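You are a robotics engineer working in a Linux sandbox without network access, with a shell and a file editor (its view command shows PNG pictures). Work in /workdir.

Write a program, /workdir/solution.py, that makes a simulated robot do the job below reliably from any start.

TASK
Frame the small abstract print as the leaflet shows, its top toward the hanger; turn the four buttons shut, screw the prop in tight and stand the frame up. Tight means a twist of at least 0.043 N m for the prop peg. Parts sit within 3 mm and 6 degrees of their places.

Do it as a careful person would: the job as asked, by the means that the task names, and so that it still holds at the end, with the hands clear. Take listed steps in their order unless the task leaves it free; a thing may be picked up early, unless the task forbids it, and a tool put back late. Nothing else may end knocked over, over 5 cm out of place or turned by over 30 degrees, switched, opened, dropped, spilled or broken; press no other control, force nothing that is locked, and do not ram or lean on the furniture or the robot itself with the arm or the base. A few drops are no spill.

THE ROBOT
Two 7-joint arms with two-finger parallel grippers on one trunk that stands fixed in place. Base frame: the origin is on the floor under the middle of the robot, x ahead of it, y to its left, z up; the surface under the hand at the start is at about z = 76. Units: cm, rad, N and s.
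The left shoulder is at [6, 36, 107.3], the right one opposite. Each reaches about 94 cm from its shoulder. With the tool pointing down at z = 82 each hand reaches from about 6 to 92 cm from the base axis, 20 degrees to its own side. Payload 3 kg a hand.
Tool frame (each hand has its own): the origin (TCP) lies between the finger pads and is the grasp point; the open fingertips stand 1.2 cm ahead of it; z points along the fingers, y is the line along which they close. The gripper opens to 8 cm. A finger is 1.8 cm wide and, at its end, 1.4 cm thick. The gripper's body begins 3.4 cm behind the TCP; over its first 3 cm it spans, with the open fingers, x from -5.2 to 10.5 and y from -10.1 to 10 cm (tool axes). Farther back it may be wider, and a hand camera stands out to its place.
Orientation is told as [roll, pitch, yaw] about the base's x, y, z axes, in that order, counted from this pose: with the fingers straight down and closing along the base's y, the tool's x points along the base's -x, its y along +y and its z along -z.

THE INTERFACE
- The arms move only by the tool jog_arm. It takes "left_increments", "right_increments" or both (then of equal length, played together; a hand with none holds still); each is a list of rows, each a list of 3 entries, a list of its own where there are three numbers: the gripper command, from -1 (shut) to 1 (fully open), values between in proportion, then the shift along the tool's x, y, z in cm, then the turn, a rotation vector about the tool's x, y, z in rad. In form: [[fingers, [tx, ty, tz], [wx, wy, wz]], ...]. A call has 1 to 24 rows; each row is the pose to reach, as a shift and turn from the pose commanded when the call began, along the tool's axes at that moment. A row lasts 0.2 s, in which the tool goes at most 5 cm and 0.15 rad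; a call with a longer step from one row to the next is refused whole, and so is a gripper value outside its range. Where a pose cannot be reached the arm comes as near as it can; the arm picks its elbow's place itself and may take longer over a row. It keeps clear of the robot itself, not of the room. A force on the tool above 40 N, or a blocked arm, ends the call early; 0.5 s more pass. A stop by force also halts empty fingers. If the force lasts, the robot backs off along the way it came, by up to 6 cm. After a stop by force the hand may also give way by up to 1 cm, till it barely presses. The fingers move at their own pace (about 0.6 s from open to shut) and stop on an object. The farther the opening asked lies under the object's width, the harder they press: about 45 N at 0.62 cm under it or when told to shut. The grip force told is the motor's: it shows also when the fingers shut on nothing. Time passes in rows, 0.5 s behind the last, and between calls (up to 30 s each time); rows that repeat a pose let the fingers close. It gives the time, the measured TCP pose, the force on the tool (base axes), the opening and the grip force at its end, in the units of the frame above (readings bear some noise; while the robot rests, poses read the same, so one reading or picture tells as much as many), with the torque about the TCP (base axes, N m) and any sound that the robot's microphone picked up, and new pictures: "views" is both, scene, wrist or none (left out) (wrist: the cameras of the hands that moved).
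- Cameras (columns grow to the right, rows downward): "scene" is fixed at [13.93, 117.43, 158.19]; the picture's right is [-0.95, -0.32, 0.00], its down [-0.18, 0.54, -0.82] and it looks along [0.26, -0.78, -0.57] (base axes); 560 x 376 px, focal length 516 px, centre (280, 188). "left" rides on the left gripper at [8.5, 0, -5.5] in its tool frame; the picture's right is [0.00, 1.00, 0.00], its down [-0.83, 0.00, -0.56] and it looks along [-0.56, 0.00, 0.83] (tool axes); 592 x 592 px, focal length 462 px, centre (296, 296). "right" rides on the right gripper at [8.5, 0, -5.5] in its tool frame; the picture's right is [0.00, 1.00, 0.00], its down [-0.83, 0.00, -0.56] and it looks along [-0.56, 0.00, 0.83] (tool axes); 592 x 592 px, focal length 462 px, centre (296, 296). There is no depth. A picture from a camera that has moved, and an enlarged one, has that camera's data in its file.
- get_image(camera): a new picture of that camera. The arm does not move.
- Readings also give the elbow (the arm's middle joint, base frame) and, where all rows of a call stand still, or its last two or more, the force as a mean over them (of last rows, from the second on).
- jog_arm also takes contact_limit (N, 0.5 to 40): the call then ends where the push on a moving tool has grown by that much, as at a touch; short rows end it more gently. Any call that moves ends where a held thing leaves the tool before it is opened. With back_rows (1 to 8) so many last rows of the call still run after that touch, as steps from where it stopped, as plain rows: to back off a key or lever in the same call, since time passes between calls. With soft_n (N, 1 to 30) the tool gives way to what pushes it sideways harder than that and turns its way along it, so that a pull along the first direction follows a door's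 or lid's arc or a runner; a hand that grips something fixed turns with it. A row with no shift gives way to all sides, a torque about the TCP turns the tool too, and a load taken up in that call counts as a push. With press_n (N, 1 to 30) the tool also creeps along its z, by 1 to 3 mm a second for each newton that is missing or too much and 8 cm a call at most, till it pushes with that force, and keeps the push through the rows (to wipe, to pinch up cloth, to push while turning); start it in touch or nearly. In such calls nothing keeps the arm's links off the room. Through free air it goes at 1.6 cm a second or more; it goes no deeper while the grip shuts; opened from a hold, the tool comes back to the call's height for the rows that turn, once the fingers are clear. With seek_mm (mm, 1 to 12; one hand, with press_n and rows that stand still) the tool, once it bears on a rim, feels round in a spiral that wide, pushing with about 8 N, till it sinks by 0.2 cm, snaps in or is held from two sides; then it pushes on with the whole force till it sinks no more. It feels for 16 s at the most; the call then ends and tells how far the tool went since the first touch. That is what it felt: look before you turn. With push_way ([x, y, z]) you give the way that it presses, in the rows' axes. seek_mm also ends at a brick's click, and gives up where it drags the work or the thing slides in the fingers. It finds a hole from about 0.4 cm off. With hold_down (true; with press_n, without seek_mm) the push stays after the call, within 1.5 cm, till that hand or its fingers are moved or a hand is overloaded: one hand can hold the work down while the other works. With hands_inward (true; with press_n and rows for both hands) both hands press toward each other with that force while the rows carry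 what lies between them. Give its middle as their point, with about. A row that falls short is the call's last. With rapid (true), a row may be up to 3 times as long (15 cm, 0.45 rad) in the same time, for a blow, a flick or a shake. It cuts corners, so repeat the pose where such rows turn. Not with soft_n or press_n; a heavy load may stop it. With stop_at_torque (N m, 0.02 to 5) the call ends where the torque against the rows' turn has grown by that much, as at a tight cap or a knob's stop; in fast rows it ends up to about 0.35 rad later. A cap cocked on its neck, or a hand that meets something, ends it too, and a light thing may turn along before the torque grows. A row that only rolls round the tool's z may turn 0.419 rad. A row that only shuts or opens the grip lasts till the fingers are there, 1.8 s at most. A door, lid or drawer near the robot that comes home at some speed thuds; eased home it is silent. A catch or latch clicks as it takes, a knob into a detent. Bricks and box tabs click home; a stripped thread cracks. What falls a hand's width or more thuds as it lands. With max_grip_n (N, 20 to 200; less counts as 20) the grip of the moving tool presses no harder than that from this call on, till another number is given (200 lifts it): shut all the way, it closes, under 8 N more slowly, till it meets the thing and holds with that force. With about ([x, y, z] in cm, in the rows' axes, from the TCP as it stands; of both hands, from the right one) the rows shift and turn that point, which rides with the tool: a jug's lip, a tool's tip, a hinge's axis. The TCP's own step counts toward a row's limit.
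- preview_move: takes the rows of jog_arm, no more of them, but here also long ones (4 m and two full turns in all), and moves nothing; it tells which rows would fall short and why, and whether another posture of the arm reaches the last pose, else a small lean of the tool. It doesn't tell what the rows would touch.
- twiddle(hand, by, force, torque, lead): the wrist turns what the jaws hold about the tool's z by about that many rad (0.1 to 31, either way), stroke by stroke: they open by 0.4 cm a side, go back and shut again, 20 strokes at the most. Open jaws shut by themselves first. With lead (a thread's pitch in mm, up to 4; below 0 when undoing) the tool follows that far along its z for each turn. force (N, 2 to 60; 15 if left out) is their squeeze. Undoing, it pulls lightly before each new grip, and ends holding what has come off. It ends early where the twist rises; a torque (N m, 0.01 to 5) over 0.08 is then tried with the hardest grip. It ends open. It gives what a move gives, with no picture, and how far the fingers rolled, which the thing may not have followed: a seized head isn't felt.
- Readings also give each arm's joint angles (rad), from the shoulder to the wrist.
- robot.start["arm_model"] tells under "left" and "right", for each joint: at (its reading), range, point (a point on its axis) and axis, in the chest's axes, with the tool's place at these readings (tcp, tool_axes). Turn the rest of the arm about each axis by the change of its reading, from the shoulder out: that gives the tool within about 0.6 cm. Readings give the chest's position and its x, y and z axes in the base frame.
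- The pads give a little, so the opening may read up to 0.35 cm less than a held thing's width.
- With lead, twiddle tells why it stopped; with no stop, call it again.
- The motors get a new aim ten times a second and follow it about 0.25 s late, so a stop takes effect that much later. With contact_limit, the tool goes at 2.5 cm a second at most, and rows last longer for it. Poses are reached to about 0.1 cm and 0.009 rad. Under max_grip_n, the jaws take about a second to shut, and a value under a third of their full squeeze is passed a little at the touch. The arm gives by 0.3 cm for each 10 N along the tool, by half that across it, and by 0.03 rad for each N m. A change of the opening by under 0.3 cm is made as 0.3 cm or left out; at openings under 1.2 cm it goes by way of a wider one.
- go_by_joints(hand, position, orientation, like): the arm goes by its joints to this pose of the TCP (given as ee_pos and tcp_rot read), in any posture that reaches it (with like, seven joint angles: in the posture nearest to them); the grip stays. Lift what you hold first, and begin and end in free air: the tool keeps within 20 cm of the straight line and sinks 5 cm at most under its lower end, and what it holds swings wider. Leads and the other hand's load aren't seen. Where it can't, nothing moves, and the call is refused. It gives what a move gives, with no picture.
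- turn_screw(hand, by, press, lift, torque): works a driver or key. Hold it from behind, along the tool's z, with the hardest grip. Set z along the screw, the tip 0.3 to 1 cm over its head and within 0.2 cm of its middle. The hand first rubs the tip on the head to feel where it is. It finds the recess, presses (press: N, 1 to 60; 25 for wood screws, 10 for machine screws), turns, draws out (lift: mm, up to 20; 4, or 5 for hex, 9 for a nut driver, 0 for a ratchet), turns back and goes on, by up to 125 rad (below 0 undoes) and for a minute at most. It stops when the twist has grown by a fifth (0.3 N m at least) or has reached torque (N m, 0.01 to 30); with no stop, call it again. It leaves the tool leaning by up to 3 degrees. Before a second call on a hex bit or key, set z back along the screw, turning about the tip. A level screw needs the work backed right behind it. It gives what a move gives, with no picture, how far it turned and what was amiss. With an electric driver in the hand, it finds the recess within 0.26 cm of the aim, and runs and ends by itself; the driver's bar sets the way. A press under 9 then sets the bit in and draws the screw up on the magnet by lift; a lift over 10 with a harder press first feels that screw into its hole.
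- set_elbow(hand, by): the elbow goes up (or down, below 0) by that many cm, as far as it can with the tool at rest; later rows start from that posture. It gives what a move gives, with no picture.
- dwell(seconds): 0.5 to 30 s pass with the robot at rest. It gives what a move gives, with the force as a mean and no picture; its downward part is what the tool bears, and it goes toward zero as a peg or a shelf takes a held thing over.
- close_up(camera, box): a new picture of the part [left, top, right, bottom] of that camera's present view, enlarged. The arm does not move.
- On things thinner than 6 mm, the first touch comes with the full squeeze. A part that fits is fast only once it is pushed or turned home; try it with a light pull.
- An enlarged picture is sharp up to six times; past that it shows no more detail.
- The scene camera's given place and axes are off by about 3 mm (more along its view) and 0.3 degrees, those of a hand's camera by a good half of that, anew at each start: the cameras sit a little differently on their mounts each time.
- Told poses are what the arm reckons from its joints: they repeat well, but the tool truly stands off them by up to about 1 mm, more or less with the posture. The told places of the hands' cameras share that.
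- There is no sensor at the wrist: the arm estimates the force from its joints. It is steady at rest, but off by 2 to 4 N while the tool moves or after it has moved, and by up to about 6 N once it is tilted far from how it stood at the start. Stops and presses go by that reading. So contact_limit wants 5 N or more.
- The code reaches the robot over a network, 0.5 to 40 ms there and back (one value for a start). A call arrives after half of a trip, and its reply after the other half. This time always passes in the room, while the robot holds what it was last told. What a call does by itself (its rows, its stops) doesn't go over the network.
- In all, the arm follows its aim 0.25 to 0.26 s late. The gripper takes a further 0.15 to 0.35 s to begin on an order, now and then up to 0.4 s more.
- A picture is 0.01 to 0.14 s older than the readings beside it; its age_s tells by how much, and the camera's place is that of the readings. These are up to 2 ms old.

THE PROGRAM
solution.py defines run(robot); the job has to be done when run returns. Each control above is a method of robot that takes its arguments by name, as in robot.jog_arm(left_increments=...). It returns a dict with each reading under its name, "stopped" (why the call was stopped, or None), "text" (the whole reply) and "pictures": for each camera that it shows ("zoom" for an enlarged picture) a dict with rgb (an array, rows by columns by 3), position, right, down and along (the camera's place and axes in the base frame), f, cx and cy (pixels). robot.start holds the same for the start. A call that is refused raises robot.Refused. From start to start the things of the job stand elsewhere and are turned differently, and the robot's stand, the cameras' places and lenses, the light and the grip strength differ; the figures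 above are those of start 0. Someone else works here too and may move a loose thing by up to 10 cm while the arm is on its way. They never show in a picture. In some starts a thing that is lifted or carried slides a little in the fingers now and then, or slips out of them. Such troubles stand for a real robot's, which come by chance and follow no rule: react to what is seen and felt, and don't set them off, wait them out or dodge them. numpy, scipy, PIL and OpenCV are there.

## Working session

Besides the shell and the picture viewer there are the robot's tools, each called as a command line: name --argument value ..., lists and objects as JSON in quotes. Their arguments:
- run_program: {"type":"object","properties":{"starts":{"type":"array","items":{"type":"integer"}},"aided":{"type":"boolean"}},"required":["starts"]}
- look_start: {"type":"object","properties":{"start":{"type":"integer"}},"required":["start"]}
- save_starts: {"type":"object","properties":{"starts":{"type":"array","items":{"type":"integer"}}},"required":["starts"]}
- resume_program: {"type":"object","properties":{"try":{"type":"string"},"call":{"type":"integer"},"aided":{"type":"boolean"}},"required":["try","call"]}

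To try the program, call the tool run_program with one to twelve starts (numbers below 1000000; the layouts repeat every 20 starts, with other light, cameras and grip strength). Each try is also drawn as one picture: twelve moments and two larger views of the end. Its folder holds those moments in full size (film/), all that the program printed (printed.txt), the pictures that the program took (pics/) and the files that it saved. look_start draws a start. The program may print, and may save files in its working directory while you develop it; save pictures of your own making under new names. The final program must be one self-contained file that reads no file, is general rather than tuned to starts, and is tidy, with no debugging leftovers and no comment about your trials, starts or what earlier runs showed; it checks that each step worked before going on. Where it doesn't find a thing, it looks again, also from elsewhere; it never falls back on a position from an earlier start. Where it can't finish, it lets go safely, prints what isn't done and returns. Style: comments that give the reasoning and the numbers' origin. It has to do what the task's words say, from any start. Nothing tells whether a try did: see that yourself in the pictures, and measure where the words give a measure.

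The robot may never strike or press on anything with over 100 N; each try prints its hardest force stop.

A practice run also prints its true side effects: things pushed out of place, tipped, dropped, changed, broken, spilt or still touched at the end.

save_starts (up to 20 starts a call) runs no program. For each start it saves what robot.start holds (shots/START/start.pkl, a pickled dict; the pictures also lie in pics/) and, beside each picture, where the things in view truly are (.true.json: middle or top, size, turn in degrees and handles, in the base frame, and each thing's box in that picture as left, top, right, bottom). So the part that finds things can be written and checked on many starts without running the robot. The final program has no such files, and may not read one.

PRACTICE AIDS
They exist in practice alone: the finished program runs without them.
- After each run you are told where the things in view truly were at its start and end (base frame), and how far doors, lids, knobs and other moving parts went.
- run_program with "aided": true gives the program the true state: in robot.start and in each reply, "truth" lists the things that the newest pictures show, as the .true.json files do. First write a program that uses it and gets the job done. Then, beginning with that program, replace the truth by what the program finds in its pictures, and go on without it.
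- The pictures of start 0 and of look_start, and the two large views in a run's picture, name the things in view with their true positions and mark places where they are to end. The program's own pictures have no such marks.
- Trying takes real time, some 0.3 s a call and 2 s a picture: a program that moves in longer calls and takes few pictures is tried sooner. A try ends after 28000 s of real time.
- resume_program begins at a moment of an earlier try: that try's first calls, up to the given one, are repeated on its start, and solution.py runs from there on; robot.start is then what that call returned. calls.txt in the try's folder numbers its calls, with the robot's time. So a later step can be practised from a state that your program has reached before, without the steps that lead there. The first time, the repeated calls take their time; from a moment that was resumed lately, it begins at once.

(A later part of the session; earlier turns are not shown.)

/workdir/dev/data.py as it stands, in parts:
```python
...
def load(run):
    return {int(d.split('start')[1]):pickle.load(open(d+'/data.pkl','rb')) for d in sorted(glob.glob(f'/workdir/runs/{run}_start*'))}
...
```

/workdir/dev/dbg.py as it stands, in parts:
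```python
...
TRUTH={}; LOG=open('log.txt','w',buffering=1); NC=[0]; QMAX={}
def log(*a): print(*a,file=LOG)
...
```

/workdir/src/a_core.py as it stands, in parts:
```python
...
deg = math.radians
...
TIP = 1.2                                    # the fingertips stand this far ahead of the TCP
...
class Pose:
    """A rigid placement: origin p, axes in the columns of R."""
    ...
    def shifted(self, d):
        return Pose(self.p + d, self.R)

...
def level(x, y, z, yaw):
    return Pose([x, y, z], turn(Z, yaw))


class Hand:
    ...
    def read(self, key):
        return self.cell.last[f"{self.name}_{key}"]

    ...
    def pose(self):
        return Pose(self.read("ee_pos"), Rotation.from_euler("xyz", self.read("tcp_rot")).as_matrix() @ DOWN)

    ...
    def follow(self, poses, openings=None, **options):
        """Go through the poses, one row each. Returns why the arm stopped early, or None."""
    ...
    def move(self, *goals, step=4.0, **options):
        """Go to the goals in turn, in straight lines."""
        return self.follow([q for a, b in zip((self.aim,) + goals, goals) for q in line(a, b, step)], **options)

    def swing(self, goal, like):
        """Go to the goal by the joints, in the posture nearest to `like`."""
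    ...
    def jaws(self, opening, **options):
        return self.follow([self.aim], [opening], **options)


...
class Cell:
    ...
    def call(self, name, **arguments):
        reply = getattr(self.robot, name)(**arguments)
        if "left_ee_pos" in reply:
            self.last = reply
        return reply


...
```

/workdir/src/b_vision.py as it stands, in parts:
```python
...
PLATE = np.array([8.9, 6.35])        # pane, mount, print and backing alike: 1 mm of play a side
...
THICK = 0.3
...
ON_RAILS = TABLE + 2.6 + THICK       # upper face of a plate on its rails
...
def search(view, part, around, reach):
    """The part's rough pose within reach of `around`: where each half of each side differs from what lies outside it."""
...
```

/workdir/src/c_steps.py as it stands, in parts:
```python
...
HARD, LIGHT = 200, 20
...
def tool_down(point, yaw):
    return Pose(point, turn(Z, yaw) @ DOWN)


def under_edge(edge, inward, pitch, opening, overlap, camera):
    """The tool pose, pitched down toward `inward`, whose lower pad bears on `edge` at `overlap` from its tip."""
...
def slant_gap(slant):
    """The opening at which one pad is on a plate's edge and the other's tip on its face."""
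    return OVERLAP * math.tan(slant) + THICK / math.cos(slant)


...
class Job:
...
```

```bash
cd /workdir; cat > dev/pinchstat.py <<'E'
import glob,re,sys
for r in sorted(glob.glob('/workdir/runs/0[2-9]*')):
    try: L=open(r+'/log.txt').read().split('\n')
    except: continue
    P=[l for l in L if ' pinch_up' in l and ' jog ' in l]
    out=[]
    prev=None
    for l in P:
        m=re.search(r'\[([^\]]*)\] F \[([^\]]*)\] w (\S+) q \[([^\]]*)\]',l)
        if not m: continue
        p=list(map(float,m[1].split()));F=list(map(float,m[2].split()));w=float(m[3]);q=m[4]
        if prev and prev[2]>2.6 and w<2.6:
            out.append('x%.0f y%.0f z%.2f->%.2f F%.0f w%.2f%s'%(p[0],p[1],prev[0][2],p[2],F[2],w,' !!' if w<1.5 else ''))
        prev=(p,F,w)
    if out: print(r.split('/')[-1][:3],r.split('start')[-1],' | '.join(out))
E
python3 dev/pinchstat.py | tail -75
```

```text
027 0 x48 y55 z79.21->79.58 F7 w2.08 | x46 y-1 z79.25->79.78 F15 w0.00 !! | x46 y-3 z79.28->79.73 F8 w1.66
028 17 x31 y41 z79.31->79.41 F7 w2.01
028 4 x38 y42 z79.34->79.52 F5 w1.95
028 9 x66 y46 z79.30->79.61 F6 w1.95
034 17 x31 y41 z79.23->79.45 F5 w2.01
034 4 x38 y43 z79.18->79.42 F5 w2.05 | x36 y-13 z79.18->79.60 F4 w1.98
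034 9 x66 y46 z79.19->79.57 F5 w2.11
035 17 x31 y41 z79.22->79.44 F8 w2.08 | x31 y-11 z79.26->79.64 F7 w1.89
035 2 x51 y57 z79.24->79.48 F7 w1.89 | x52 y1 z79.18->79.44 F8 w1.85
035 4 x38 y42 z79.26->79.47 F5 w1.98 | x36 y-13 z79.24->79.64 F6 w1.98
035 9 x66 y46 z79.22->79.55 F7 w2.09 | x65 y-8 z79.19->79.69 F5 w2.02
036 1 x36 y46 z79.21->79.47 F8 w1.90 | x36 y-8 z79.24->79.62 F9 w1.82
036 17 x31 y41 z79.28->79.49 F5 w2.01 | x31 y-11 z79.19->79.63 F8 w1.95
036 3 x58 y44 z79.29->79.55 F9 w1.87 | x56 y-12 z79.23->79.66 F6 w1.76
036 4 x38 y42 z79.24->79.45 F6 w2.05 | x36 y-13 z79.28->79.62 F4 w1.82
036 5 x46 y59 z79.23->79.44 F6 w1.96 | x45 y8 z79.29->79.51 F8 w1.84
036 9 x66 y46 z79.35->79.60 F7 w1.91 | x65 y-8 z79.24->79.73 F5 w2.00
037 10 x53 y44 z79.22->79.44 F7 w2.11 | x49 y-14 z79.32->79.57 F6 w0.00 !! | x49 y-16 z79.24->79.63 F6 w1.69
037 11 x41 y42 z79.23->79.43 F7 w2.05 | x41 y-16 z79.19->79.49 F6 w1.98
037 6 x48 y57 z79.25->79.56 F5 w1.96 | x46 y2 z79.17->79.51 F6 w1.89
037 7 x47 y46 z79.24->79.40 F2 w2.09 | x45 y-8 z79.23->79.43 F4 w2.07
037 8 x42 y47 z79.20->79.43 F4 w2.11 | x40 y-13 z79.22->79.55 F5 w1.96
037 9 x66 y46 z79.26->79.59 F8 w1.96 | x65 y-8 z79.19->79.72 F7 w2.04
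039 20 x48 y55 z79.25->79.42 F4 w2.08 | x45 y-1 z79.22->79.45 F4 w2.11
039 32 x32 y57 z79.18->79.38 F3 w1.99
039 33 x32 y54 z79.20->79.35 F5 w2.03 | x30 y-7 z79.29->79.48 F6 w1.86
039 34 x46 y49 z79.23->79.48 F6 w2.00
039 35 x52 y51 z79.16->79.45 F11 w2.16
039 36 x46 y59 z79.30->79.51 F5 w1.96 | x45 y6 z79.11->79.37 F5 w2.08
039 38 x41 y53 z79.23->79.48 F8 w1.97
039 39 x38 y44 z79.20->79.35 F6 w2.13 | x35 y-15 z79.19->79.49 F6 w1.93
040 20 x48 y56 z79.22->79.36 F6 w2.08 | x45 y-1 z79.26->79.47 F4 w2.08
040 29 x66 y46 z79.23->79.57 F4 w2.04 | x65 y-8 z79.26->79.64 F6 w1.81
040 32 x32 y57 z79.22->79.35 F3 w2.02 | x30 y1 z79.26->79.47 F3 w1.85
040 34 x46 y49 z79.21->79.46 F6 w1.95 | x46 y-10 z79.23->79.61 F8 w2.09
040 35 x52 y51 z79.24->79.44 F9 w2.11 | x50 y-5 z79.24->79.56 F9 w2.02
040 37 x31 y41 z79.20->79.37 F6 w2.09 | x31 y-10 z79.22->79.51 F6 w1.94
040 38 x41 y53 z79.18->79.46 F8 w2.07 | x40 y-6 z79.26->79.46 F8 w1.87 | x40 y-8 z79.23->79.64 F9 w1.84
040 39 x38 y44 z79.19->79.38 F6 w2.04 | x35 y-15 z79.17->79.48 F7 w1.93
043 39 x38 y44 z79.27->79.38 F6 w2.00 | x35 y-15 z79.24->79.48 F7 w1.91
043 47 x47 y46 z79.25->79.41 F7 w2.01 | x45 y-8 z79.20->79.49 F5 w1.98
043 49 x66 y46 z79.19->79.60 F11 w1.85 | x65 y-8 z79.27->79.78 F11 w1.71
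043 50 x53 y44 z79.24->79.46 F4 w2.14 | x50 y-14 z79.25->79.55 F5 w2.04
043 51 x41 y42 z79.27->79.54 F8 w1.87 | x40 y-16 z79.18->79.61 F8 w1.84
043 52 x32 y57 z79.24->79.40 F4 w2.04 | x30 y1 z79.27->79.47 F3 w1.90
043 57 x31 y41 z79.21->79.31 F6 w1.97 | x31 y-10 z79.22->79.45 F6 w1.92
043 58 x41 y53 z79.19->79.45 F6 w2.05 | x40 y-6 z79.22->79.51 F8 w1.94
051 41 x36 y46 z79.22->79.50 F9 w1.85 | x35 y-8 z79.21->79.55 F6 w1.12 !! | x35 y-9 z79.26->79.53 F9 w0.00 !! | x35 y-11 z79.22->79.86 F13 w1.89
051 42 x50 y57 z79.18->79.48 F7 w2.05 | x52 y1 z79.27->79.48 F6 w1.93
051 43 x58 y44 z79.14->79.34 F6 w2.20 | x56 y-13 z79.23->79.50 F5 w2.05
051 44 x38 y42 z79.23->79.44 F6 w2.01 | x36 y-13 z79.23->79.60 F7 w1.90
051 45 x46 y59 z79.22->79.39 F2 w2.09 | x45 y8 z79.22->79.39 F3 w2.05
051 53 x32 y54 z79.19->79.47 F9 w1.96 | x30 y-7 z79.22->79.58 F8 w1.82
051 59 x38 y44 z79.28->79.49 F6 w1.92 | x35 y-15 z79.19->79.63 F5 w1.85
051 72 x32 y57 z79.24->79.49 F7 w1.89 | x30 y1 z79.22->79.55 F7 w1.77
```

```bash
cd /workdir; cat dev/b.sh; cat dev/d30.py; sed -n 112,124p runs/051_start41/calls.txt | cut -c1-200; python3 - <<'E'
import json,glob
for s in (0,1,2,4):
    fs=glob.glob(f'/workdir/shots/{s}/pics/*scene.true.json')
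    if not fs: continue
    d=json.load(open(fs[0]))
    d=d if isinstance(d,list) else d.get('things',d)
    for t in d:
        if 'print' in t['name'] or 'pane' in t['name']: print(s,{k:v for k,v in t.items() if k!='box'})
E
```

```text
#!/bin/sh
# usage: b.sh [extra dev file]   (dev build);  b.sh final
cd /workdir
if [ "$1" = final ]; then cat src/*.py > solution.py
elif [ -n "$1" ]; then cat src/*.py dev/dbg.py dev/$1.py > solution.py
else cat src/*.py dev/dbg.py > solution.py; fi
python3 -m py_compile solution.py


def run(robot):
    try:
        j=Job(robot); j.laid=4
        j.frame=j.find(j.left,THE_FULL_FRAME,level(50,5,78.2,0),22)
        j.frame=level(*j.frame.p,wrap(j.frame.yaw,math.pi)); j.bench=j.frame.p[:2].copy()
        j.stand_up()
    except Exception: print(traceback.format_exc()[-900:])
    print(' '.join(NOTE))
112 194.6 s jog_arm
113 196.7 s jog_arm
114 197.7 s go_by_joints
115 199.4 s jog_arm
116 199.4 s get_image
117 202.6 s jog_arm
118 205.8 s go_by_joints
119 207.1 s jog_arm
120 208.6 s jog_arm
121 214.2 s jog_arm
122 215.7 s jog_arm
123 216.4 s jog_arm
124 219.5 s jog_arm
0 {'name': 'small pane', 'centre': [48.0, 50.0, 78.7], 'size': [12.7, 17.8, 0.3], 'yaw': -90.0, 'tilt': 0, 'foot_top_z': [78.6, 78.9]}
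0 {'name': 'small abstract print', 'centre': [45.9, -6.7, 78.7], 'size': [12.7, 17.8, 0.3], 'yaw': -89.0, 'tilt': 0, 'foot_top_z': [78.6, 78.9]}
0 {'name': 'sand abstract print', 'centre': [80.7, -8.3, 76.0], 'corners': [[96.1, 1.3, 76.0], [66.5, 3.1, 76.0], [65.2, -17.9, 76.0], [94.9, -19.6, 76.0]], 'top_z': 76.1, 'own_corners': [[66.5, 3.1, 76.0], [65.2, -17.9, 76.0], [94.9, -19.6, 76.0], [96.1, 1.3, 76.0]], 'lies_open': 1.0}
0 {'name': 'kitten print', 'centre': [80.9, -8.1, 76.1], 'corners': [[96.2, 1.6, 76.1], [66.6, 3.1, 76.1], [65.5, -17.9, 76.1], [95.1, -19.4, 76.1]], 'top_z': 76.1, 'own_corners': [[66.6, 3.1, 76.1], [65.5, -17.9, 76.1], [95.1, -19.4, 76.1], [96.2, 1.6, 76.1]], 'lies_open': 1.0}
0 {'name': 'rust abstract print', 'centre': [81.1, -8.0, 76.1], 'corners': [[96.4, 1.8, 76.1], [66.7, 3.1, 76.1], [65.7, -17.9, 76.1], [95.4, -19.2, 76.1]], 'top_z': 76.2, 'own_corners': [[66.7, 3.1, 76.1], [65.7, -17.9, 76.1], [95.4, -19.2, 76.1], [96.4, 1.8, 76.1]], 'lies_open': 1.0}
0 {'name': 'pane board', 'centre': [48.0, 42.0, 77.3], 'size': [30.0, 19.0, 2.6], 'yaw': -90.0, 'tilt': 0, 'foot_top_z': [76.0, 78.6]}
1 {'name': 'small pane', 'centre': [36.3, 40.7, 78.7], 'size': [12.7, 17.8, 0.3], 'yaw': -88.0, 'tilt': 0, 'foot_top_z': [78.6, 78.9]}
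1 {'name': 'small abstract print', 'centre': [37.0, -13.8, 78.8], 'size': [12.7, 17.8, 0.3], 'yaw': -89.0, 'tilt': 0, 'foot_top_z': [78.6, 79.0]}
1 {'name': 'sand abstract print', 'centre': [70.6, -18.3, 76.0], 'corners': [[86.1, -8.7, 76.0], [56.4, -6.9, 76.0], [55.2, -27.9, 76.0], [84.8, -29.7, 76.0]], 'top_z': 76.1, 'own_corners': [[56.4, -6.9, 76.0], [55.2, -27.9, 76.0], [84.8, -29.7, 76.0], [86.1, -8.7, 76.0]], 'lies_open': 1.0}
1 {'name': 'kitten print', 'centre': [70.8, -18.2, 76.1], 'corners': [[86.2, -8.5, 76.1], [56.6, -6.9, 76.1], [55.5, -27.9, 76.1], [85.1, -29.4, 76.1]], 'top_z': 76.1, 'own_corners': [[56.6, -6.9, 76.1], [55.5, -27.9, 76.1], [85.1, -29.4, 76.1], [86.2, -8.5, 76.1]], 'lies_open': 1.0}
1 {'name': 'rust abstract print', 'centre': [71.1, -18.1, 76.1], 'corners': [[86.4, -8.2, 76.1], [56.7, -6.9, 76.1], [55.7, -27.9, 76.1], [85.4, -29.2, 76.1]], 'top_z': 76.2, 'own_corners': [[56.7, -6.9, 76.1], [55.7, -27.9, 76.1], [85.4, -29.2, 76.1], [86.4, -8.2, 76.1]], 'lies_open': 1.0}
1 {'name': 'print board', 'centre': [39.7, -21.7, 77.6], 'size': [30.0, 24.0, 3.2], 'yaw': -89.0, 'tilt': 0, 'foot_top_z': [76.0, 79.3]}
2 {'name': 'small pane', 'centre': [50.4, 51.7, 78.7], 'size': [12.7, 17.8, 0.3], 'yaw': -89.0, 'tilt': 0, 'foot_top_z': [78.6, 78.9]}
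2 {'name': 'small abstract print', 'centre': [52.3, -4.7, 78.7], 'size': [12.7, 17.8, 0.3], 'yaw': -95.0, 'tilt': 0, 'foot_top_z': [78.6, 78.9]}
2 {'name': 'pane board', 'centre': [50.6, 43.7, 77.3], 'size': [30.0, 19.0, 2.6], 'yaw': -89.0, 'tilt': 0, 'foot_top_z': [76.0, 78.6]}
2 {'name': 'print board', 'centre': [54.1, -12.9, 77.6], 'size': [30.0, 24.0, 3.2], 'yaw': -95.0, 'tilt': 0, 'foot_top_z': [76.0, 79.2]}
2 {'name': 'sand abstract print', 'centre': [85.6, -8.3, 76.0], 'corners': [[101.1, 1.3, 76.0], [71.5, 3.1, 76.0], [70.2, -17.9, 76.0], [99.8, -19.7, 76.0]], 'top_z': 76.1, 'own_corners': [[71.5, 3.1, 76.0], [70.2, -17.9, 76.0], [99.8, -19.7, 76.0], [101.1, 1.3, 76.0]], 'lies_open': 1.0}
2 {'name': 'kitten print', 'centre': [85.9, -8.2, 76.1], 'corners': [[101.2, 1.5, 76.1], [71.6, 3.1, 76.1], [70.5, -17.9, 76.1], [100.1, -19.4, 76.1]], 'top_z': 76.1, 'own_corners': [[71.6, 3.1, 76.1], [70.5, -17.9, 76.1], [100.1, -19.4, 76.1], [101.2, 1.5, 76.1]], 'lies_open': 1.0}
4 {'name': 'small pane', 'centre': [37.7, 37.0, 78.7], 'size': [12.7, 17.8, 0.3], 'yaw': -89.0, 'tilt': 0, 'foot_top_z': [78.6, 78.9]}
4 {'name': 'small abstract print', 'centre': [37.3, -18.6, 78.8], 'size': [12.7, 17.8, 0.3], 'yaw': -89.0, 'tilt': 0, 'foot_top_z': [78.6, 79.0]}
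4 {'name': 'sand abstract print', 'centre': [70.6, -23.3, 76.0], 'corners': [[86.1, -13.7, 76.0], [56.4, -11.9, 76.0], [55.2, -32.9, 76.0], [84.8, -34.7, 76.0]], 'top_z': 76.1, 'own_corners': [[56.4, -11.9, 76.0], [55.2, -32.9, 76.0], [84.8, -34.7, 76.0], [86.1, -13.7, 76.0]], 'lies_open': 1.0}
4 {'name': 'kitten print', 'centre': [70.8, -23.2, 76.1], 'corners': [[86.2, -13.5, 76.1], [56.6, -11.9, 76.1], [55.5, -32.9, 76.1], [85.1, -34.4, 76.1]], 'top_z': 76.1, 'own_corners': [[56.6, -11.9, 76.1], [55.5, -32.9, 76.1], [85.1, -34.4, 76.1], [86.2, -13.5, 76.1]], 'lies_open': 1.0}
4 {'name': 'rust abstract print', 'centre': [71.1, -23.1, 76.1], 'corners': [[86.4, -13.2, 76.1], [56.7, -11.9, 76.1], [55.7, -32.9, 76.1], [85.4, -34.2, 76.1]], 'top_z': 76.2, 'own_corners': [[56.7, -11.9, 76.1], [55.7, -32.9, 76.1], [85.4, -34.2, 76.1], [86.4, -13.2, 76.1]], 'lies_open': 1.0}
```

```bash
cd /workdir; sed -n '65,71p;131,134p;147,152p' runs/051_start41/calls.txt | tr '\n' ';'; echo; for r in 42 43 44 45; do n=$(grep -n pinch_up runs/051_start$r/log.txt | awk -F'[: ]' '{print $2}' | tr '\n' ' '); for c in $n; do sed -n "${c}p" runs/051_start$r/calls.txt | cut -d' ' -f1,2; done | tr '\n' ';'; echo; done
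```

```text
65 104.1 s get_image;66 106.6 s jog_arm;67 108.2 s jog_arm;68 113.7 s jog_arm;69 119.0 s jog_arm;70 121.9 s jog_arm;71 123.2 s jog_arm;131 234.4 s jog_arm;132 236.0 s jog_arm;133 237.1 s jog_arm;134 239.1 s jog_arm;147 261.7 s jog_arm;148 263.2 s jog_arm;149 264.3 s jog_arm;150 269.6 s jog_arm;151 272.6 s jog_arm;152 273.9 s jog_arm;
64 107.5;65 109.0;66 114.5;67 119.8;68 122.8;69 124.1;117 209.3;118 212.6;119 213.9;120 215.5;121 221.0;122 226.3;123 229.2;124 230.5;
64 106.1;65 107.6;66 113.2;67 118.5;68 121.4;69 122.7;121 211.0;122 214.4;123 215.5;124 217.0;125 222.6;126 227.9;127 230.9;128 232.2;
65 119.2;66 120.8;67 126.3;68 131.6;69 134.6;70 135.9;116 215.1;117 218.6;118 219.7;119 221.2;120 226.7;121 232.1;122 235.0;123 236.3;
64 114.4;65 115.9;66 121.5;67 126.8;68 129.7;69 131.1;121 217.7;122 220.7;123 221.8;124 223.4;125 228.9;126 234.2;127 237.2;128 238.5;
```

```bash
cd /workdir; awk 'NR>1{d=$2-p; printf "%s:%.1f ",$1,d}{p=$2}' runs/051_start41/calls.txt | fold -w 200; echo; for r in 027_start0 037_start10 040_start38; do grep ' pinch_up' runs/$r/log.txt | while read l; do c=$(echo $l | cut -d' ' -f1); w=$(echo "$l" | sed 's/.* w \([^ ]*\) .*/\1/'); t=$(awk -v c=$c '$1==c-1{p=$2} $1==c{printf "%.1f", $2-p}' runs/$r/calls.txt); printf "%s:w%s/%ss " $c $w $t; done; echo; done
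```

```text
2:1.1 3:1.3 4:1.7 5:1.2 6:2.5 7:2.7 8:0.0 9:1.8 10:0.7 11:2.6 12:2.4 13:0.1 14:1.2 15:0.0 16:2.0 17:0.7 18:2.1 19:1.9 20:0.0 21:1.6 22:0.7 23:2.5 24:4.3 25:0.0 26:2.9 27:0.0 28:4.3 29:0.0 30:2.8 31:0.
0 32:2.7 33:0.1 34:3.3 35:2.5 36:1.3 37:3.7 38:0.0 39:2.2 40:0.1 41:3.1 42:0.1 43:2.7 44:0.0 45:3.5 46:0.0 47:3.4 48:0.7 49:2.5 50:3.7 51:0.0 52:4.6 53:1.5 54:1.1 55:0.7 56:2.7 57:0.8 58:1.1 59:1.1 60
:3.1 61:0.1 62:1.8 63:1.0 64:1.8 65:0.1 66:2.5 67:1.6 68:5.5 69:5.3 70:2.9 71:1.3 72:3.4 73:0.0 74:3.1 75:0.0 76:1.8 77:0.0 78:2.0 79:1.2 80:3.8 81:1.9 82:0.8 83:1.5 84:4.5 85:1.5 86:4.4 87:1.2 88:2.1
 89:2.4 90:1.5 91:0.1 92:1.9 93:1.4 94:1.7 95:1.3 96:0.7 97:0.1 98:2.3 99:0.0 100:2.1 101:0.0 102:2.8 103:1.2 104:0.7 105:1.3 106:3.9 107:1.5 108:4.0 109:1.1 110:3.3 111:0.8 112:2.1 113:2.1 114:1.0 11
5:1.7 116:0.0 117:3.2 118:3.2 119:1.3 120:1.5 121:5.6 122:1.5 123:0.7 124:3.1 125:3.2 126:2.3 127:1.9 128:0.0 129:3.2 130:3.2 131:1.1 132:1.6 133:1.1 134:2.0 135:0.7 136:3.1 137:3.1 138:2.4 139:2.0 14
0:0.0 141:1.6 142:0.0 143:1.8 144:0.1 145:3.3 146:3.3 147:1.2 148:1.5 149:1.1 150:5.3 151:3.0 152:1.3 153:3.3 154:3.1 155:1.6 156:1.9 157:4.1 158:0.0 159:2.0 160:0.0 161:2.0 162:0.0 163:1.6 164:1.1 16
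5:3.8 166:1.9 167:0.7 168:1.5 169:3.1 170:3.9 171:1.1 172:2.8 173:3.9 174:1.8 175:2.9 176:4.0 177:1.2 178:3.4 179:0.8 180:2.1 181:3.3 182:1.7 183:3.0 184:3.3 
55:w3.0/2.6s 56:w3.0/1.5s 57:w2.08/1.8s 58:w0.25/2.5s 59:w0.25/1.4s 102:w2.98/3.3s 103:w2.98/3.9s 104:w2.98/1.6s 105:w0.0/1.1s 106:w0.0/2.5s 107:w0.0/1.4s 115:w3.0/3.1s 116:w3.0/3.6s 117:w3.0/1.5s 118:w1.66/1.2s 119:w0.21/2.5s 120:w0.21/1.3s 
64:w3.02/2.6s 65:w3.02/1.5s 66:w2.11/5.6s 67:w0.72/5.3s 68:w0.26/3.0s 69:w0.26/1.3s 117:w3.06/3.9s 118:w3.06/4.3s 119:w3.06/1.6s 120:w0.0/1.1s 132:w2.99/3.2s 133:w2.99/3.5s 134:w2.99/1.6s 135:w1.69/5.5s 136:w0.44/5.4s 137:w0.22/2.9s 138:w0.22/1.3s 
64:w3.03/2.5s 65:w3.03/1.6s 66:w2.07/5.5s 67:w0.71/5.3s 68:w0.27/3.1s 69:w0.27/1.4s 119:w3.03/3.2s 120:w3.03/3.5s 121:w3.03/1.5s 122:w1.87/5.5s 123:w0.0/1.0s 124:w0.0/1.3s 136:w3.03/3.9s 137:w3.03/3.7s 138:w3.03/1.5s 139:w1.84/1.5s 140:w0.48/5.3s 141:w0.2/3.0s 142:w0.2/1.3s 
```

```bash
cd /workdir; cat > dev/d31.py <<'E'


def truth_plate(name):
    t=TRUTH[name]; return level(t['centre'][0],t['centre'][1],ON_RAILS,deg(t['yaw']+90))
def run(robot):
  try:
    j=Job(robot); h=j.left; cell=j.cell
    cell.call('dwell',seconds=0.5)
    N='small abstract print'
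    p0=truth_plate(N)
    def trial(pitch=57,lead=0.45,room=0.7,grip=HARD,ov=1.15,dz=0,dy=0,ask=0):
        global OVERLAP
        OVERLAP=ov
        plate=truth_plate(N); P=deg(pitch); cam=X; along=-2.1
        inward=-plate.R[:,1]; edge=plate([along,PLATE[1],-THICK])+Z*dz+Y*dy
        up=inward*math.sin(P)+Z*math.cos(P)
        h.asked=slant_gap(P)+room
        start=under_edge(edge-up*lead,inward,P,h.asked,ov,cam); back=-start.R[:,2]
        h.move(start.shifted(back*3)); h.follow([start.shifted(back*d) for d in (2,1.2,.6,.2,0)])
        z0=h.pose.p[2]; t0=cell.last['clock']
        h.jaws(ask,max_grip_n=grip)
        s='p%d lead%.2f room%.2f g%d ov%.2f dz%.2f dy%.2f ask%.1f: t%.1f rise%.2f F%.0f w%.2f'%(pitch,lead,room,grip,ov,dz,dy,ask,cell.last['clock']-t0,h.pose.p[2]-z0,h.read('ft_force')[2],h.read('opening'))
        for _ in range(2):
            cell.call('dwell',seconds=3); s+=' %.2f'%h.read('opening')
        h.jaws(3.2); h.move(start.shifted(back*3))
        now=truth_plate(N); print(s,'g%.0f moved %.1f'%(h.read('finger_force'),now.p[1]-plate.p[1]))
        if abs(now.p[1]-p0.p[1])>0.35:
            keep=h.aim
            t=tool_down([now.p[0],now.p[1]+2,ON_RAILS+TIP],-math.pi/2)
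            h.asked=6
            h.move(Pose(keep.p+Z*5,keep.R),t.shifted(Z*5),t.shifted(Z*0.6)); h.move(t.shifted(-Z*0.12),step=.3)
            h.move(h.aim.shifted(Y*(p0.p[1]-now.p[1])),step=.4); h.move(h.aim.shifted(Z*6))
            h.swing(keep.shifted(Z*8),[-0.2, 0.7, 0.9, 2.6, 0, -0.1, -2.6]); h.move(keep)
    for k in VARIANTS: trial(**k)
  except Exception: print(traceback.format_exc()[-900:])
VARIANTS=[{},{},dict(dz=0.1),dict(dz=-0.1),dict(grip=20),dict(grip=20),dict(grip=20,dz=0.1),dict(lead=0.7,room=0.7),dict(lead=0.7,room=0.7,dz=0.1),dict(lead=0.7,room=0.7,grip=20),dict(pitch=55),dict(ask=1.9),dict(ask=1.9,lead=.7)]
E
dev/b.sh d31
```

```text
(no output)
```

resume_program --try "051_start41" --call 119 --aided true

```text
start 41: the program ran to its end; ended at 511 s after 146 calls; force stops 0; side effects: none; picture: runs/052_start41/film.png
truly, at the start (base frame, cm): small photo frame middle [43.1, 6.0, 77.1], turned 80.0 degrees; small pane middle [36.3, 40.7, 78.7], turned -88.0 degrees; window mount middle [36.9, 24.7, 78.7], turned -88.0 degrees; small abstract print middle [37.0, -13.8, 78.8], turned -89.0 degrees; small backing board middle [37.3, -29.8, 79.3], turned 91.0 degrees; prop peg middle [49.8, -21.6, 80.8], turned -89.0 degrees; spray bottle trigger middle [52.4, 48.6, 98.5], turned to -0.0 degrees (shut 0.0, open 20.0); checked cloth middle [59.8, -33.3, 76.6], its own corners [[66.5, -37.8, 76.5], [68.1, -40.7, 76.3], [68.7, -40.0, 76.1], [60.2, -32.2, 76.9]], 26% lying open; print board middle [39.7, -21.7, 77.6], turned -89.0 degrees; sand abstract print middle [70.6, -18.3, 76.0], its own corners [[56.4, -6.9, 76.0], [55.2, -27.9, 76.0], [84.8, -29.7, 76.0], [86.1, -8.7, 76.0]], 100% lying open; kitten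 print middle [70.8, -18.2, 76.1], its own corners [[56.6, -6.9, 76.1], [55.5, -27.9, 76.1], [85.1, -29.4, 76.1], [86.2, -8.5, 76.1]], 100% lying open; rust abstract print middle [71.1, -18.1, 76.1], its own corners [[56.7, -6.9, 76.1], [55.7, -27.9, 76.1], [85.4, -29.2, 76.1], [86.4, -8.2, 76.1]], 100% lying open; spray bottle middle [53.0, 45.0, 89.5], turned -80.0 degrees; lower right turn button middle [48.3, 12.4, 78.6], turned to 0.0 degrees (shut 0.0, open 180.0); upper right turn button middle [38.0, 14.2, 78.6], turned to 0.0 degrees (shut 0.0, open 180.0); dry-wipe marker middle [57.6, 34.6, 76.9], turned -108.0 degrees
truly, at the end (base frame, cm): small photo frame middle [48.8, 4.9, 77.1], turned 90.0 degrees; small pane middle [48.8, 4.9, 77.1], turned -90.0 degrees; window mount middle [48.8, 4.8, 77.4], turned -90.0 degrees; small abstract print middle [37.8, -14.0, 78.8], turned -91.0 degrees; small backing board middle [37.4, -29.3, 79.3], turned 91.0 degrees; prop peg middle [49.8, -21.8, 80.8], turned -89.0 degrees; print board middle [39.7, -21.8, 77.6], turned -89.0 degrees; lower left turn button middle [54.8, -2.3, 78.6], turned to 0.0 degrees (shut 0.0, open 180.0); upper right turn button middle [42.3, 12.1, 78.6], turned to 0.0 degrees (shut 0.0, open 180.0); lower right turn button middle [52.8, 12.1, 78.6], turned to 0.0 degrees (shut 0.0, open 180.0); left table drawer middle [44.7, 19.0, 67.1], slid to 0.0 (shut 0.0, open 34.0); checked cloth middle [59.8, -33.3, 76.6], its own corners [[66.5, -37.8, 76.5], [68.1, -40.7, 76.3], [68.7, -40.0, 76.1], [60.2, -32.2, 76.9]], 26% lying open; sand abstract print middle [70.6, -18.3, 76.0], its own corners [[56.4, -6.9, 76.0], [55.2, -27.9, 76.0], [84.8, -29.7, 76.0], [86.1, -8.7, 76.0]], 100%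 lying open; kitten print middle [70.8, -18.2, 76.1], its own corners [[56.6, -6.9, 76.1], [55.5, -27.9, 76.1], [85.1, -29.4, 76.1], [86.2, -8.5, 76.1]], 100% lying open; rust abstract print middle [71.1, -18.1, 76.1], its own corners [[56.7, -6.9, 76.1], [55.7, -27.9, 76.1], [85.4, -29.2, 76.1], [86.4, -8.2, 76.1]], 100% lying open; pane board middle [36.6, 32.7, 77.3], turned -88.0 degrees
truly, parts that move: spray bottle trigger turns from 0 (shut) to 20 (open) degrees: -0 at the start, -0 to -0 on the way, -0 at the end; lower right turn button turns from 0 (shut) to 180 (open) degrees: 0 at the start, 0 to 0 on the way, 0 at the end; upper right turn button turns from 0 (shut) to 180 (open) degrees: 0 at the start, 0 to 0 on the way, 0 at the end; upper left turn button turns from 0 (shut) to 180 (open) degrees: 0 at the start, 0 to 0 on the way, 0 at the end; left table drawer slides from 0 (shut) to 340 (open) mm: 0 at the start, 0 to 0 on the way, 0 at the end; lower left turn button turns from 0 (shut) to 180 (open) degrees: 0 at the start, 0 to 0 on the way, 0 at the end
p57 lead0.45 room0.70 g200 ov1.15 dz0.00 dy0.00 ask0.0: t1.5 rise0.45 F9 w1.82 1.82 1.82 g0 moved -0.3
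p57 lead0.45 room0.70 g200 ov1.15 dz0.00 dy0.00 ask0.0: t0.9 rise0.26 F8 w0.00 0.00 0.00 g0 moved -2.0
p57 lead0.45 room0.70 g200 ov1.15 dz0.10 dy0.00 ask0.0: t1.1 rise0.21 F7 w0.00 0.00 0.00 g0 moved -2.0
p57 lead0.45 room0.70 g200 ov1.15 dz-0.10 dy0.00 ask0.0: t5.5 rise0.38 F10 w1.78 1.71 1.15 g0 moved -0.8
p57 lead0.45 room0.70 g20 ov1.15 dz0.00 dy0.00 ask0.0: t5.5 rise0.10 F3 w2.06 2.06 2.06 g0 moved 0.0
p57 lead0.45 room0.70 g20 ov1.15 dz0.00 dy0.00 ask0.0: t5.6 rise0.22 F7 w1.44 1.44 1.44 g0 moved -1.2
p57 lead0.45 room0.70 g20 ov1.15 dz0.10 dy0.00 ask0.0: t5.5 rise0.18 F6 w1.36 1.36 1.36 g0 moved -0.6
p57 lead0.70 room0.70 g200 ov1.15 dz0.00 dy0.00 ask0.0: t5.5 rise0.34 F9 w1.71 1.15 1.12 g0 moved -0.6
p57 lead0.70 room0.70 g200 ov1.15 dz0.10 dy0.00 ask0.0: t1.4 rise0.49 F15 w0.00 0.00 0.00 g0 moved -1.5
p57 lead0.70 room0.70 g20 ov1.15 dz0.00 dy0.00 ask0.0: t5.5 rise0.20 F6 w1.93 1.93 1.93 g0 moved -0.6
p55 lead0.45 room0.70 g200 ov1.15 dz0.00 dy0.00 ask0.0: t1.1 rise0.34 F8 w1.68 1.65 1.65 g0 moved -0.4
p57 lead0.45 room0.70 g200 ov1.15 dz0.00 dy0.00 ask1.9: t1.1 rise0.10 F2 w1.93 1.93 1.93 g0 moved -0.2
p57 lead0.70 room0.70 g200 ov1.15 dz0.00 dy0.00 ask1.9: t0.9 rise0.12 F6 w2.06 2.06 2.06 g0 moved 0.1
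```

```bash
cd /workdir; python3 - <<'E'
s=open('dev/d31.py').read()
s=s.replace("""        for _ in range(2):
            cell.call('dwell',seconds=3); s+=' %.2f'%h.read('opening')
""","""        t0=cell.last['clock']; h.jaws(0,max_grip_n=g2); s+=' | g%d t%.1f w%.2f f%.0f'%(g2,cell.last['clock']-t0,h.read('opening'),h.read('finger_force'))
        cell.call('dwell',seconds=3); s+=' %.2f'%h.read('opening')
""").replace("ask=0):","ask=1.9,g2=20):").replace("grip=HARD,","grip=20,")
s=s[:s.index('VARIANTS=')]+"""VARIANTS=[{},{},dict(dz=0.1),dict(dz=-0.1),dict(lead=.6),dict(lead=.6,dz=0.1),dict(lead=.6,dz=-0.1),dict(lead=.6,dy=-.15),dict(lead=.6,dy=.15),dict(lead=.6,ask=2.1),dict(lead=.6,ask=2.1,dz=.1),dict(lead=.6,g2=200),dict(lead=.6,g2=30),dict(lead=.6,pitch=55,ask=1.75),dict(lead=.6,pitch=55,ask=1.75,dz=.1)]
"""
open('dev/d31.py','w').write(s)
E
dev/b.sh d31
```

```text
(no output)
```

resume_program --try "051_start41" --call 119 --aided true

```text
start 41: the program ran to its end; ended at 563 s after 172 calls; force stops 0; side effects: none; picture: runs/053_start41/film.png
truly, at the start (base frame, cm): small photo frame middle [43.1, 6.0, 77.1], turned 80.0 degrees; small pane middle [36.3, 40.7, 78.7], turned -88.0 degrees; window mount middle [36.9, 24.7, 78.7], turned -88.0 degrees; small abstract print middle [37.0, -13.8, 78.8], turned -89.0 degrees; small backing board middle [37.3, -29.8, 79.3], turned 91.0 degrees; prop peg middle [49.8, -21.6, 80.8], turned -89.0 degrees; spray bottle trigger middle [52.4, 48.6, 98.5], turned to -0.0 degrees (shut 0.0, open 20.0); checked cloth middle [59.8, -33.3, 76.6], its own corners [[66.5, -37.8, 76.5], [68.1, -40.7, 76.3], [68.7, -40.0, 76.1], [60.2, -32.2, 76.9]], 26% lying open; print board middle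 [39.7, -21.7, 77.6], turned -89.0 degrees; sand abstract print middle [70.6, -18.3, 76.0], its own corners [[56.4, -6.9, 76.0], [55.2, -27.9, 76.0], [84.8, -29.7, 76.0], [86.1, -8.7, 76.0]], 100% lying open; kitten print middle [70.8, -18.2, 76.1], its own corners [[56.6, -6.9, 76.1], [55.5, -27.9, 76.1], [85.1, -29.4, 76.1], [86.2, -8.5, 76.1]], 100% lying open; rust abstract print middle [71.1, -18.1, 76.1], its own corners [[56.7, -6.9, 76.1], [55.7, -27.9, 76.1], [85.4, -29.2, 76.1], [86.4, -8.2, 76.1]], 100% lying open; spray bottle middle [53.0, 45.0, 89.5], turned -80.0 degrees; lower right turn button middle [48.3, 12.4, 78.6], turned to 0.0 degrees (shut 0.0, open 180.0); upper right turn button middle [38.0, 14.2, 78.6], turned to 0.0 degrees (shut 0.0, open 180.0); dry-wipe marker middle [57.6, 34.6, 76.9], turned -108.0 degrees
truly, at the end (base frame, cm): small photo frame middle [48.8, 4.9, 77.1], turned 90.0 degrees; small pane middle [48.8, 4.9, 77.1], turned -90.0 degrees; window mount middle [48.8, 4.8, 77.4], turned -90.0 degrees; small abstract print middle [38.5, -14.0, 78.8], turned -88.0 degrees; small backing board middle [37.3, -28.9, 79.3], turned 91.0 degrees; prop peg middle [49.8, -21.4, 80.8], turned -104.0 degrees; print board middle [39.8, -21.9, 77.7], turned -89.0 degrees; lower left turn button middle [54.8, -2.3, 78.6], turned to 0.0 degrees (shut 0.0, open 180.0); upper right turn button middle [42.3, 12.1, 78.6], turned to 0.0 degrees (shut 0.0, open 180.0); lower right turn button middle [52.8, 12.1, 78.6], turned to 0.0 degrees (shut 0.0, open 180.0); left table drawer middle [44.7, 19.0, 67.1], slid to 0.0 (shut 0.0, open 34.0); checked cloth middle [59.8, -33.3, 76.6], its own corners [[66.6, -37.9, 76.5], [68.1, -40.7, 76.3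], [68.7, -40.0, 76.1], [60.2, -32.3, 76.9]], 26% lying open; sand abstract print middle [70.6, -18.3, 76.0], its own corners [[56.4, -6.9, 76.0], [55.2, -27.9, 76.0], [84.8, -29.7, 76.0], [86.1, -8.7, 76.0]], 100% lying open; kitten print middle [70.8, -18.2, 76.1], its own corners [[56.6, -6.9, 76.1], [55.5, -27.9, 76.1], [85.1, -29.4, 76.1], [86.2, -8.5, 76.1]], 100% lying open; rust abstract print middle [71.1, -18.1, 76.1], its own corners [[56.7, -6.9, 76.1], [55.7, -27.9, 76.1], [85.4, -29.2, 76.1], [86.4, -8.2, 76.1]], 100% lying open; pane board middle [36.6, 32.7, 77.3], turned -88.0 degrees
truly, parts that move: spray bottle trigger turns from 0 (shut) to 20 (open) degrees: -0 at the start, -0 to -0 on the way, -0 at the end; lower right turn button turns from 0 (shut) to 180 (open) degrees: 0 at the start, 0 to 0 on the way, 0 at the end; upper right turn button turns from 0 (shut) to 180 (open) degrees: 0 at the start, 0 to 0 on the way, 0 at the end; lower left turn button turns from 0 (shut) to 180 (open) degrees: 0 at the start, 0 to 0 on the way, 0 at the end; left table drawer slides from 0 (shut) to 340 (open) mm: 0 at the start, 0 to 0 on the way, 0 at the end
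p57 lead0.45 room0.70 g20 ov1.15 dz0.00 dy0.00 ask1.9: t1.3 rise0.12 F2 w1.96 | g20 t5.5 w1.57 f19 1.57 g0 moved -1.0
p57 lead0.45 room0.70 g20 ov1.15 dz0.00 dy0.00 ask1.9: t1.3 rise0.10 F3 w2.13 | g20 t5.5 w2.03 f21 2.03 g0 moved -0.1
p57 lead0.45 room0.70 g20 ov1.15 dz0.10 dy0.00 ask1.9: t1.1 rise0.09 F2 w1.96 | g20 t5.5 w1.33 f17 1.33 g0 moved -0.6
p57 lead0.45 room0.70 g20 ov1.15 dz-0.10 dy0.00 ask1.9: t1.2 rise0.13 F5 w2.17 | g20 t5.5 w2.10 f21 2.10 g0 moved 0.0
p57 lead0.60 room0.70 g20 ov1.15 dz0.00 dy0.00 ask1.9: t1.1 rise0.16 F5 w2.03 | g20 t5.6 w1.75 f18 1.75 g0 moved -0.6
p57 lead0.60 room0.70 g20 ov1.15 dz0.10 dy0.00 ask1.9: t1.3 rise0.10 F6 w1.93 | g20 t5.5 w1.57 f19 1.57 g0 moved -0.7
p57 lead0.60 room0.70 g20 ov1.15 dz-0.10 dy0.00 ask1.9: t1.2 rise0.18 F9 w2.10 | g20 t5.5 w1.99 f19 1.99 g0 moved -0.5
p57 lead0.60 room0.70 g20 ov1.15 dz0.00 dy-0.15 ask1.9: t1.5 rise0.13 F3 w2.17 | g20 t5.5 w2.03 f18 2.03 g0 moved -0.3
p57 lead0.60 room0.70 g20 ov1.15 dz0.00 dy0.15 ask1.9: t1.3 rise0.14 F6 w2.03 | g20 t5.5 w1.78 f18 1.78 g0 moved -0.6
p57 lead0.60 room0.70 g20 ov1.15 dz0.00 dy0.00 ask2.1: t1.1 rise0.14 F5 w2.20 | g20 t5.6 w1.82 f19 1.82 g0 moved -0.9
p57 lead0.60 room0.70 g20 ov1.15 dz0.10 dy0.00 ask2.1: t1.2 rise0.07 F3 w2.13 | g20 t5.5 w1.47 f17 1.44 g0 moved -0.5
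p57 lead0.60 room0.70 g20 ov1.15 dz0.00 dy0.00 ask1.9: t1.3 rise0.16 F4 w2.13 | g200 t1.4 w0.00 f31 0.00 g0 moved -1.4
p57 lead0.60 room0.70 g20 ov1.15 dz0.00 dy0.00 ask1.9: t1.3 rise0.17 F4 w2.06 | g30 t5.5 w1.29 f28 1.29 g0 moved -0.6
p55 lead0.60 room0.70 g20 ov1.15 dz0.00 dy0.00 ask1.8: t1.3 rise0.16 F6 w1.96 | g20 t5.5 w1.85 f19 1.85 g0 moved 0.0
p55 lead0.60 room0.70 g20 ov1.15 dz0.10 dy0.00 ask1.8: t1.2 rise0.14 F4 w1.89 | g20 t5.5 w1.57 f19 1.57 g0 moved -0.1
```

```bash
cd /workdir; python3 - <<'E'
s=open('dev/d31.py').read()
s=s.replace("z0=h.pose.p[2]; t0=cell.last['clock']","z0=h.pose.p[2]; t0=cell.last['clock']; F0=h.read('ft_force')[2]; T0=h.read('torque')[0]; zc=start.p[2]")
s=s.replace("s='p%d lead","s='[zerr%.2f F%.0f T%.2f] '%(z0-zc,F0,T0)+'p%d lead")
s=s.replace("h.follow([start.shifted(back*d) for d in (2,1.2,.6,.2,0)])","h.follow([start.shifted(back*d) for d in (2,1.2,.8,.6,.4,.2,0,0,0)])")
s=s[:s.index('VARIANTS=')]+"""VARIANTS=[dict(pitch=p,lead=.55,ask=0,grip=200,g2=200,dz=dz) for p in (55,54,53,52,51,50,49) for dz in (0,.1)]
"""
open('dev/d31.py','w').write(s)
E
dev/b.sh d31
```

```text
(no output)
```

resume_program --try "051_start41" --call 119 --aided true

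```text
start 41: the program ran to its end; ended at 460 s after 147 calls; force stops 4, the hardest at 58 N; side effects: fr frame is still touched; picture: runs/054_start41/film.png
truly, at the start (base frame, cm): small photo frame middle [43.1, 6.0, 77.1], turned 80.0 degrees; small pane middle [36.3, 40.7, 78.7], turned -88.0 degrees; window mount middle [36.9, 24.7, 78.7], turned -88.0 degrees; small abstract print middle [37.0, -13.8, 78.8], turned -89.0 degrees; small backing board middle [37.3, -29.8, 79.3], turned 91.0 degrees; prop peg middle [49.8, -21.6, 80.8], turned -89.0 degrees; spray bottle trigger middle [52.4, 48.6, 98.5], turned to -0.0 degrees (shut 0.0, open 20.0); checked cloth middle [59.8, -33.3, 76.6], its own corners [[66.5, -37.8, 76.5], [68.1, -40.7, 76.3], [68.7, -40.0, 76.1], [60.2, -32.2, 76.9]], 26% lying open; print board middle [39.7, -21.7, 77.6], turned -89.0 degrees; sand abstract print middle [70.6, -18.3, 76.0], its own corners [[56.4, -6.9, 76.0], [55.2, -27.9, 76.0], [84.8, -29.7, 76.0], [86.1, -8.7, 76.0]], 100% lying open; kitten print middle [70.8, -18.2, 76.1], its own corners [[56.6, -6.9, 76.1], [55.5, -27.9, 76.1], [85.1, -29.4, 76.1], [86.2, -8.5, 76.1]], 100% lying open; rust abstract print middle [71.1, -18.1, 76.1], its own corners [[56.7, -6.9, 76.1], [55.7, -27.9, 76.1], [85.4, -29.2, 76.1], [86.4, -8.2, 76.1]], 100% lying open; spray bottle middle [53.0, 45.0, 89.5], turned -80.0 degrees; lower right turn button middle [48.3, 12.4, 78.6], turned to 0.0 degrees (shut 0.0, open 180.0); upper right turn button middle [38.0, 14.2, 78.6], turned to 0.0 degrees (shut 0.0, open 180.0); dry-wipe marker middle [57.6, 34.6, 76.9], turned -108.0 degrees
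truly, at the end (base frame, cm): small photo frame middle [48.5, -1.8, 77.1], turned 87.0 degrees; small pane middle [48.6, -1.7, 77.1], turned -93.0 degrees; window mount middle [48.6, -1.7, 77.4], turned -93.0 degrees; small abstract print middle [36.6, -14.1, 78.7], turned -103.0 degrees; small backing board middle [36.9, -32.6, 79.2], turned 89.0 degrees; prop peg middle [49.7, -25.3, 80.7], turned -91.0 degrees; upper right turn button middle [42.4, 5.8, 78.6], turned to 0.0 degrees (shut 0.0, open 180.0); print board middle [39.6, -25.1, 77.6], turned -91.0 degrees; left table drawer middle [44.7, 19.0, 67.1], slid to 0.0 (shut 0.0, open 34.0); checked cloth middle [59.7, -33.6, 76.6], its own corners [[66.6, -37.9, 76.5], [68.2, -40.6, 76.3], [68.7, -40.0, 76.1], [60.1, -32.5, 76.9]], 26% lying open; sand abstract print middle [70.9, -20.2, 76.0], its own corners [[55.2, -10.9, 76.0], [56.9, -31.8, 76.0], [86.5, -29.5, 76.0], [84.8, -8.5, 76.0]], 100% lying open; kitten print middle [71.1, -20.0, 76.1], its own corners [[55.3, -10.9, 76.1], [57.2, -31.8, 76.0], [86.8, -29.2, 76.1], [84.9, -8.3, 76.1]], 100% lying open; rust abstract print middle [71.3, -19.9, 76.1], its own corners [[55.5, -10.9, 76.1], [57.5, -31.8, 76.1], [87.0, -28.9, 76.1], [85.0, -8.0, 76.1]], 100% lying open; pane board middle [36.6, 32.7, 77.3], turned -88.0 degrees; framing leaflet middle [74.8, 11.2, 88.4], turned -87.0 degrees
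truly, parts that move: spray bottle trigger turns from 0 (shut) to 20 (open) degrees: -0 at the start, -0 to -0 on the way, -0 at the end; lower right turn button turns from 0 (shut) to 180 (open) degrees: 0 at the start, 0 to 0 on the way, 0 at the end; upper right turn button turns from 0 (shut) to 180 (open) degrees: 0 at the start, 0 to 0 on the way, 0 at the end; lower left turn button turns from 0 (shut) to 180 (open) degrees: 0 at the start, 0 to 0 on the way, 0 at the end; left table drawer slides from 0 (shut) to 340 (open) mm: 0 at the start, 0 to 0 on the way, 0 at the end
[zerr0.06 F1 T0.09] p55 lead0.55 room0.70 g200 ov1.15 dz0.00 dy0.00 ask0.0: t1.1 rise0.34 F9 w1.75 | g200 t0.7 w1.75 f44 1.71 g0 moved -0.3
[zerr0.05 F0 T0.07] p55 lead0.55 room0.70 g200 ov1.15 dz0.10 dy0.00 ask0.0: t1.1 rise0.24 F8 w0.00 | g200 t0.7 w0.00 f32 0.00 g0 moved -1.8
[zerr0.03 F2 T0.17] p54 lead0.55 room0.70 g200 ov1.15 dz0.00 dy0.00 ask0.0: t1.1 rise0.40 F8 w1.61 | g200 t0.7 w1.61 f44 1.61 g0 moved -0.2
[zerr0.02 F0 T0.15] p54 lead0.55 room0.70 g200 ov1.15 dz0.10 dy0.00 ask0.0: t1.1 rise0.36 F7 w1.50 | g200 t0.8 w1.50 f44 1.50 g0 moved -0.2
[zerr0.11 F3 T0.28] p53 lead0.55 room0.70 g200 ov1.15 dz0.00 dy0.00 ask0.0: t1.1 rise0.22 F7 w1.50 | g200 t0.7 w1.50 f44 1.50 g0 moved -0.2
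[zerr1.15 F25 T2.41] p53 lead0.55 room0.70 g200 ov1.15 dz0.10 dy0.00 ask0.0: t1.1 rise0.00 F26 w0.00 | g200 t0.7 w0.00 f34 0.00 g0 moved -0.5
[zerr1.28 F30 T3.10] p52 lead0.55 room0.70 g200 ov1.15 dz0.00 dy0.00 ask0.0: t1.2 rise0.02 F30 w0.00 | g200 t0.7 w0.00 f34 0.00 g0 moved -0.2
[zerr1.26 F28 T2.72] p52 lead0.55 room0.70 g200 ov1.15 dz0.10 dy0.00 ask0.0: t1.1 rise-0.01 F28 w0.00 | g200 t0.7 w0.00 f34 0.00 g0 moved -0.2
[zerr1.40 F33 T3.32] p51 lead0.55 room0.70 g200 ov1.15 dz0.00 dy0.00 ask0.0: t1.2 rise0.03 F32 w0.00 | g200 t0.7 w0.00 f34 0.00 g0 moved 0.0
[zerr1.35 F31 T3.05] p51 lead0.55 room0.70 g200 ov1.15 dz0.10 dy0.00 ask0.0: t1.1 rise0.01 F32 w0.00 | g200 t0.8 w0.00 f34 0.00 g0 moved -0.5
[zerr1.50 F36 T3.83] p50 lead0.55 room0.70 g200 ov1.15 dz0.00 dy0.00 ask0.0: t1.1 rise0.01 F36 w0.00 | g200 t0.7 w0.00 f34 0.00 g0 moved -0.9
114 STOP ['trial'] stopped in row 2 (left hand): the force on the tool passed its limit at 58 N (th
120 STOP ['trial'] stopped in row 1 (left hand): the force on the tool passed its limit at 43 N (th
[zerr1.36 F35 T3.62] p50 lead0.55 room0.70 g200 ov1.15 dz0.10 dy0.00 ask0.0: t1.1 rise0.01 F36 w0.00 | g200 t0.7 w0.00 f34 0.00 g0 moved -0.8
129 STOP ['trial'] stopped in row 8 (left hand): the force on the tool passed its limit at 42 N (th
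[zerr1.48 F2 T0.12] p49 lead0.55 room0.70 g200 ov1.15 dz0.00 dy0.00 ask0.0: t1.3 rise0.07 F1 w0.00 | g200 t0.8 w0.00 f34 0.00 g0 moved -0.8
140 STOP ['trial'] stopped in row 2 (left hand): the force on the tool passed its limit at 40 N (th
[zerr1.50 F37 T3.75] p49 lead0.55 room0.70 g200 ov1.15 dz0.10 dy0.00 ask0.0: t1.1 rise0.01 F37 w0.00 | g200 t0.7 w0.00 f34 0.00 g0 moved 0.0
```

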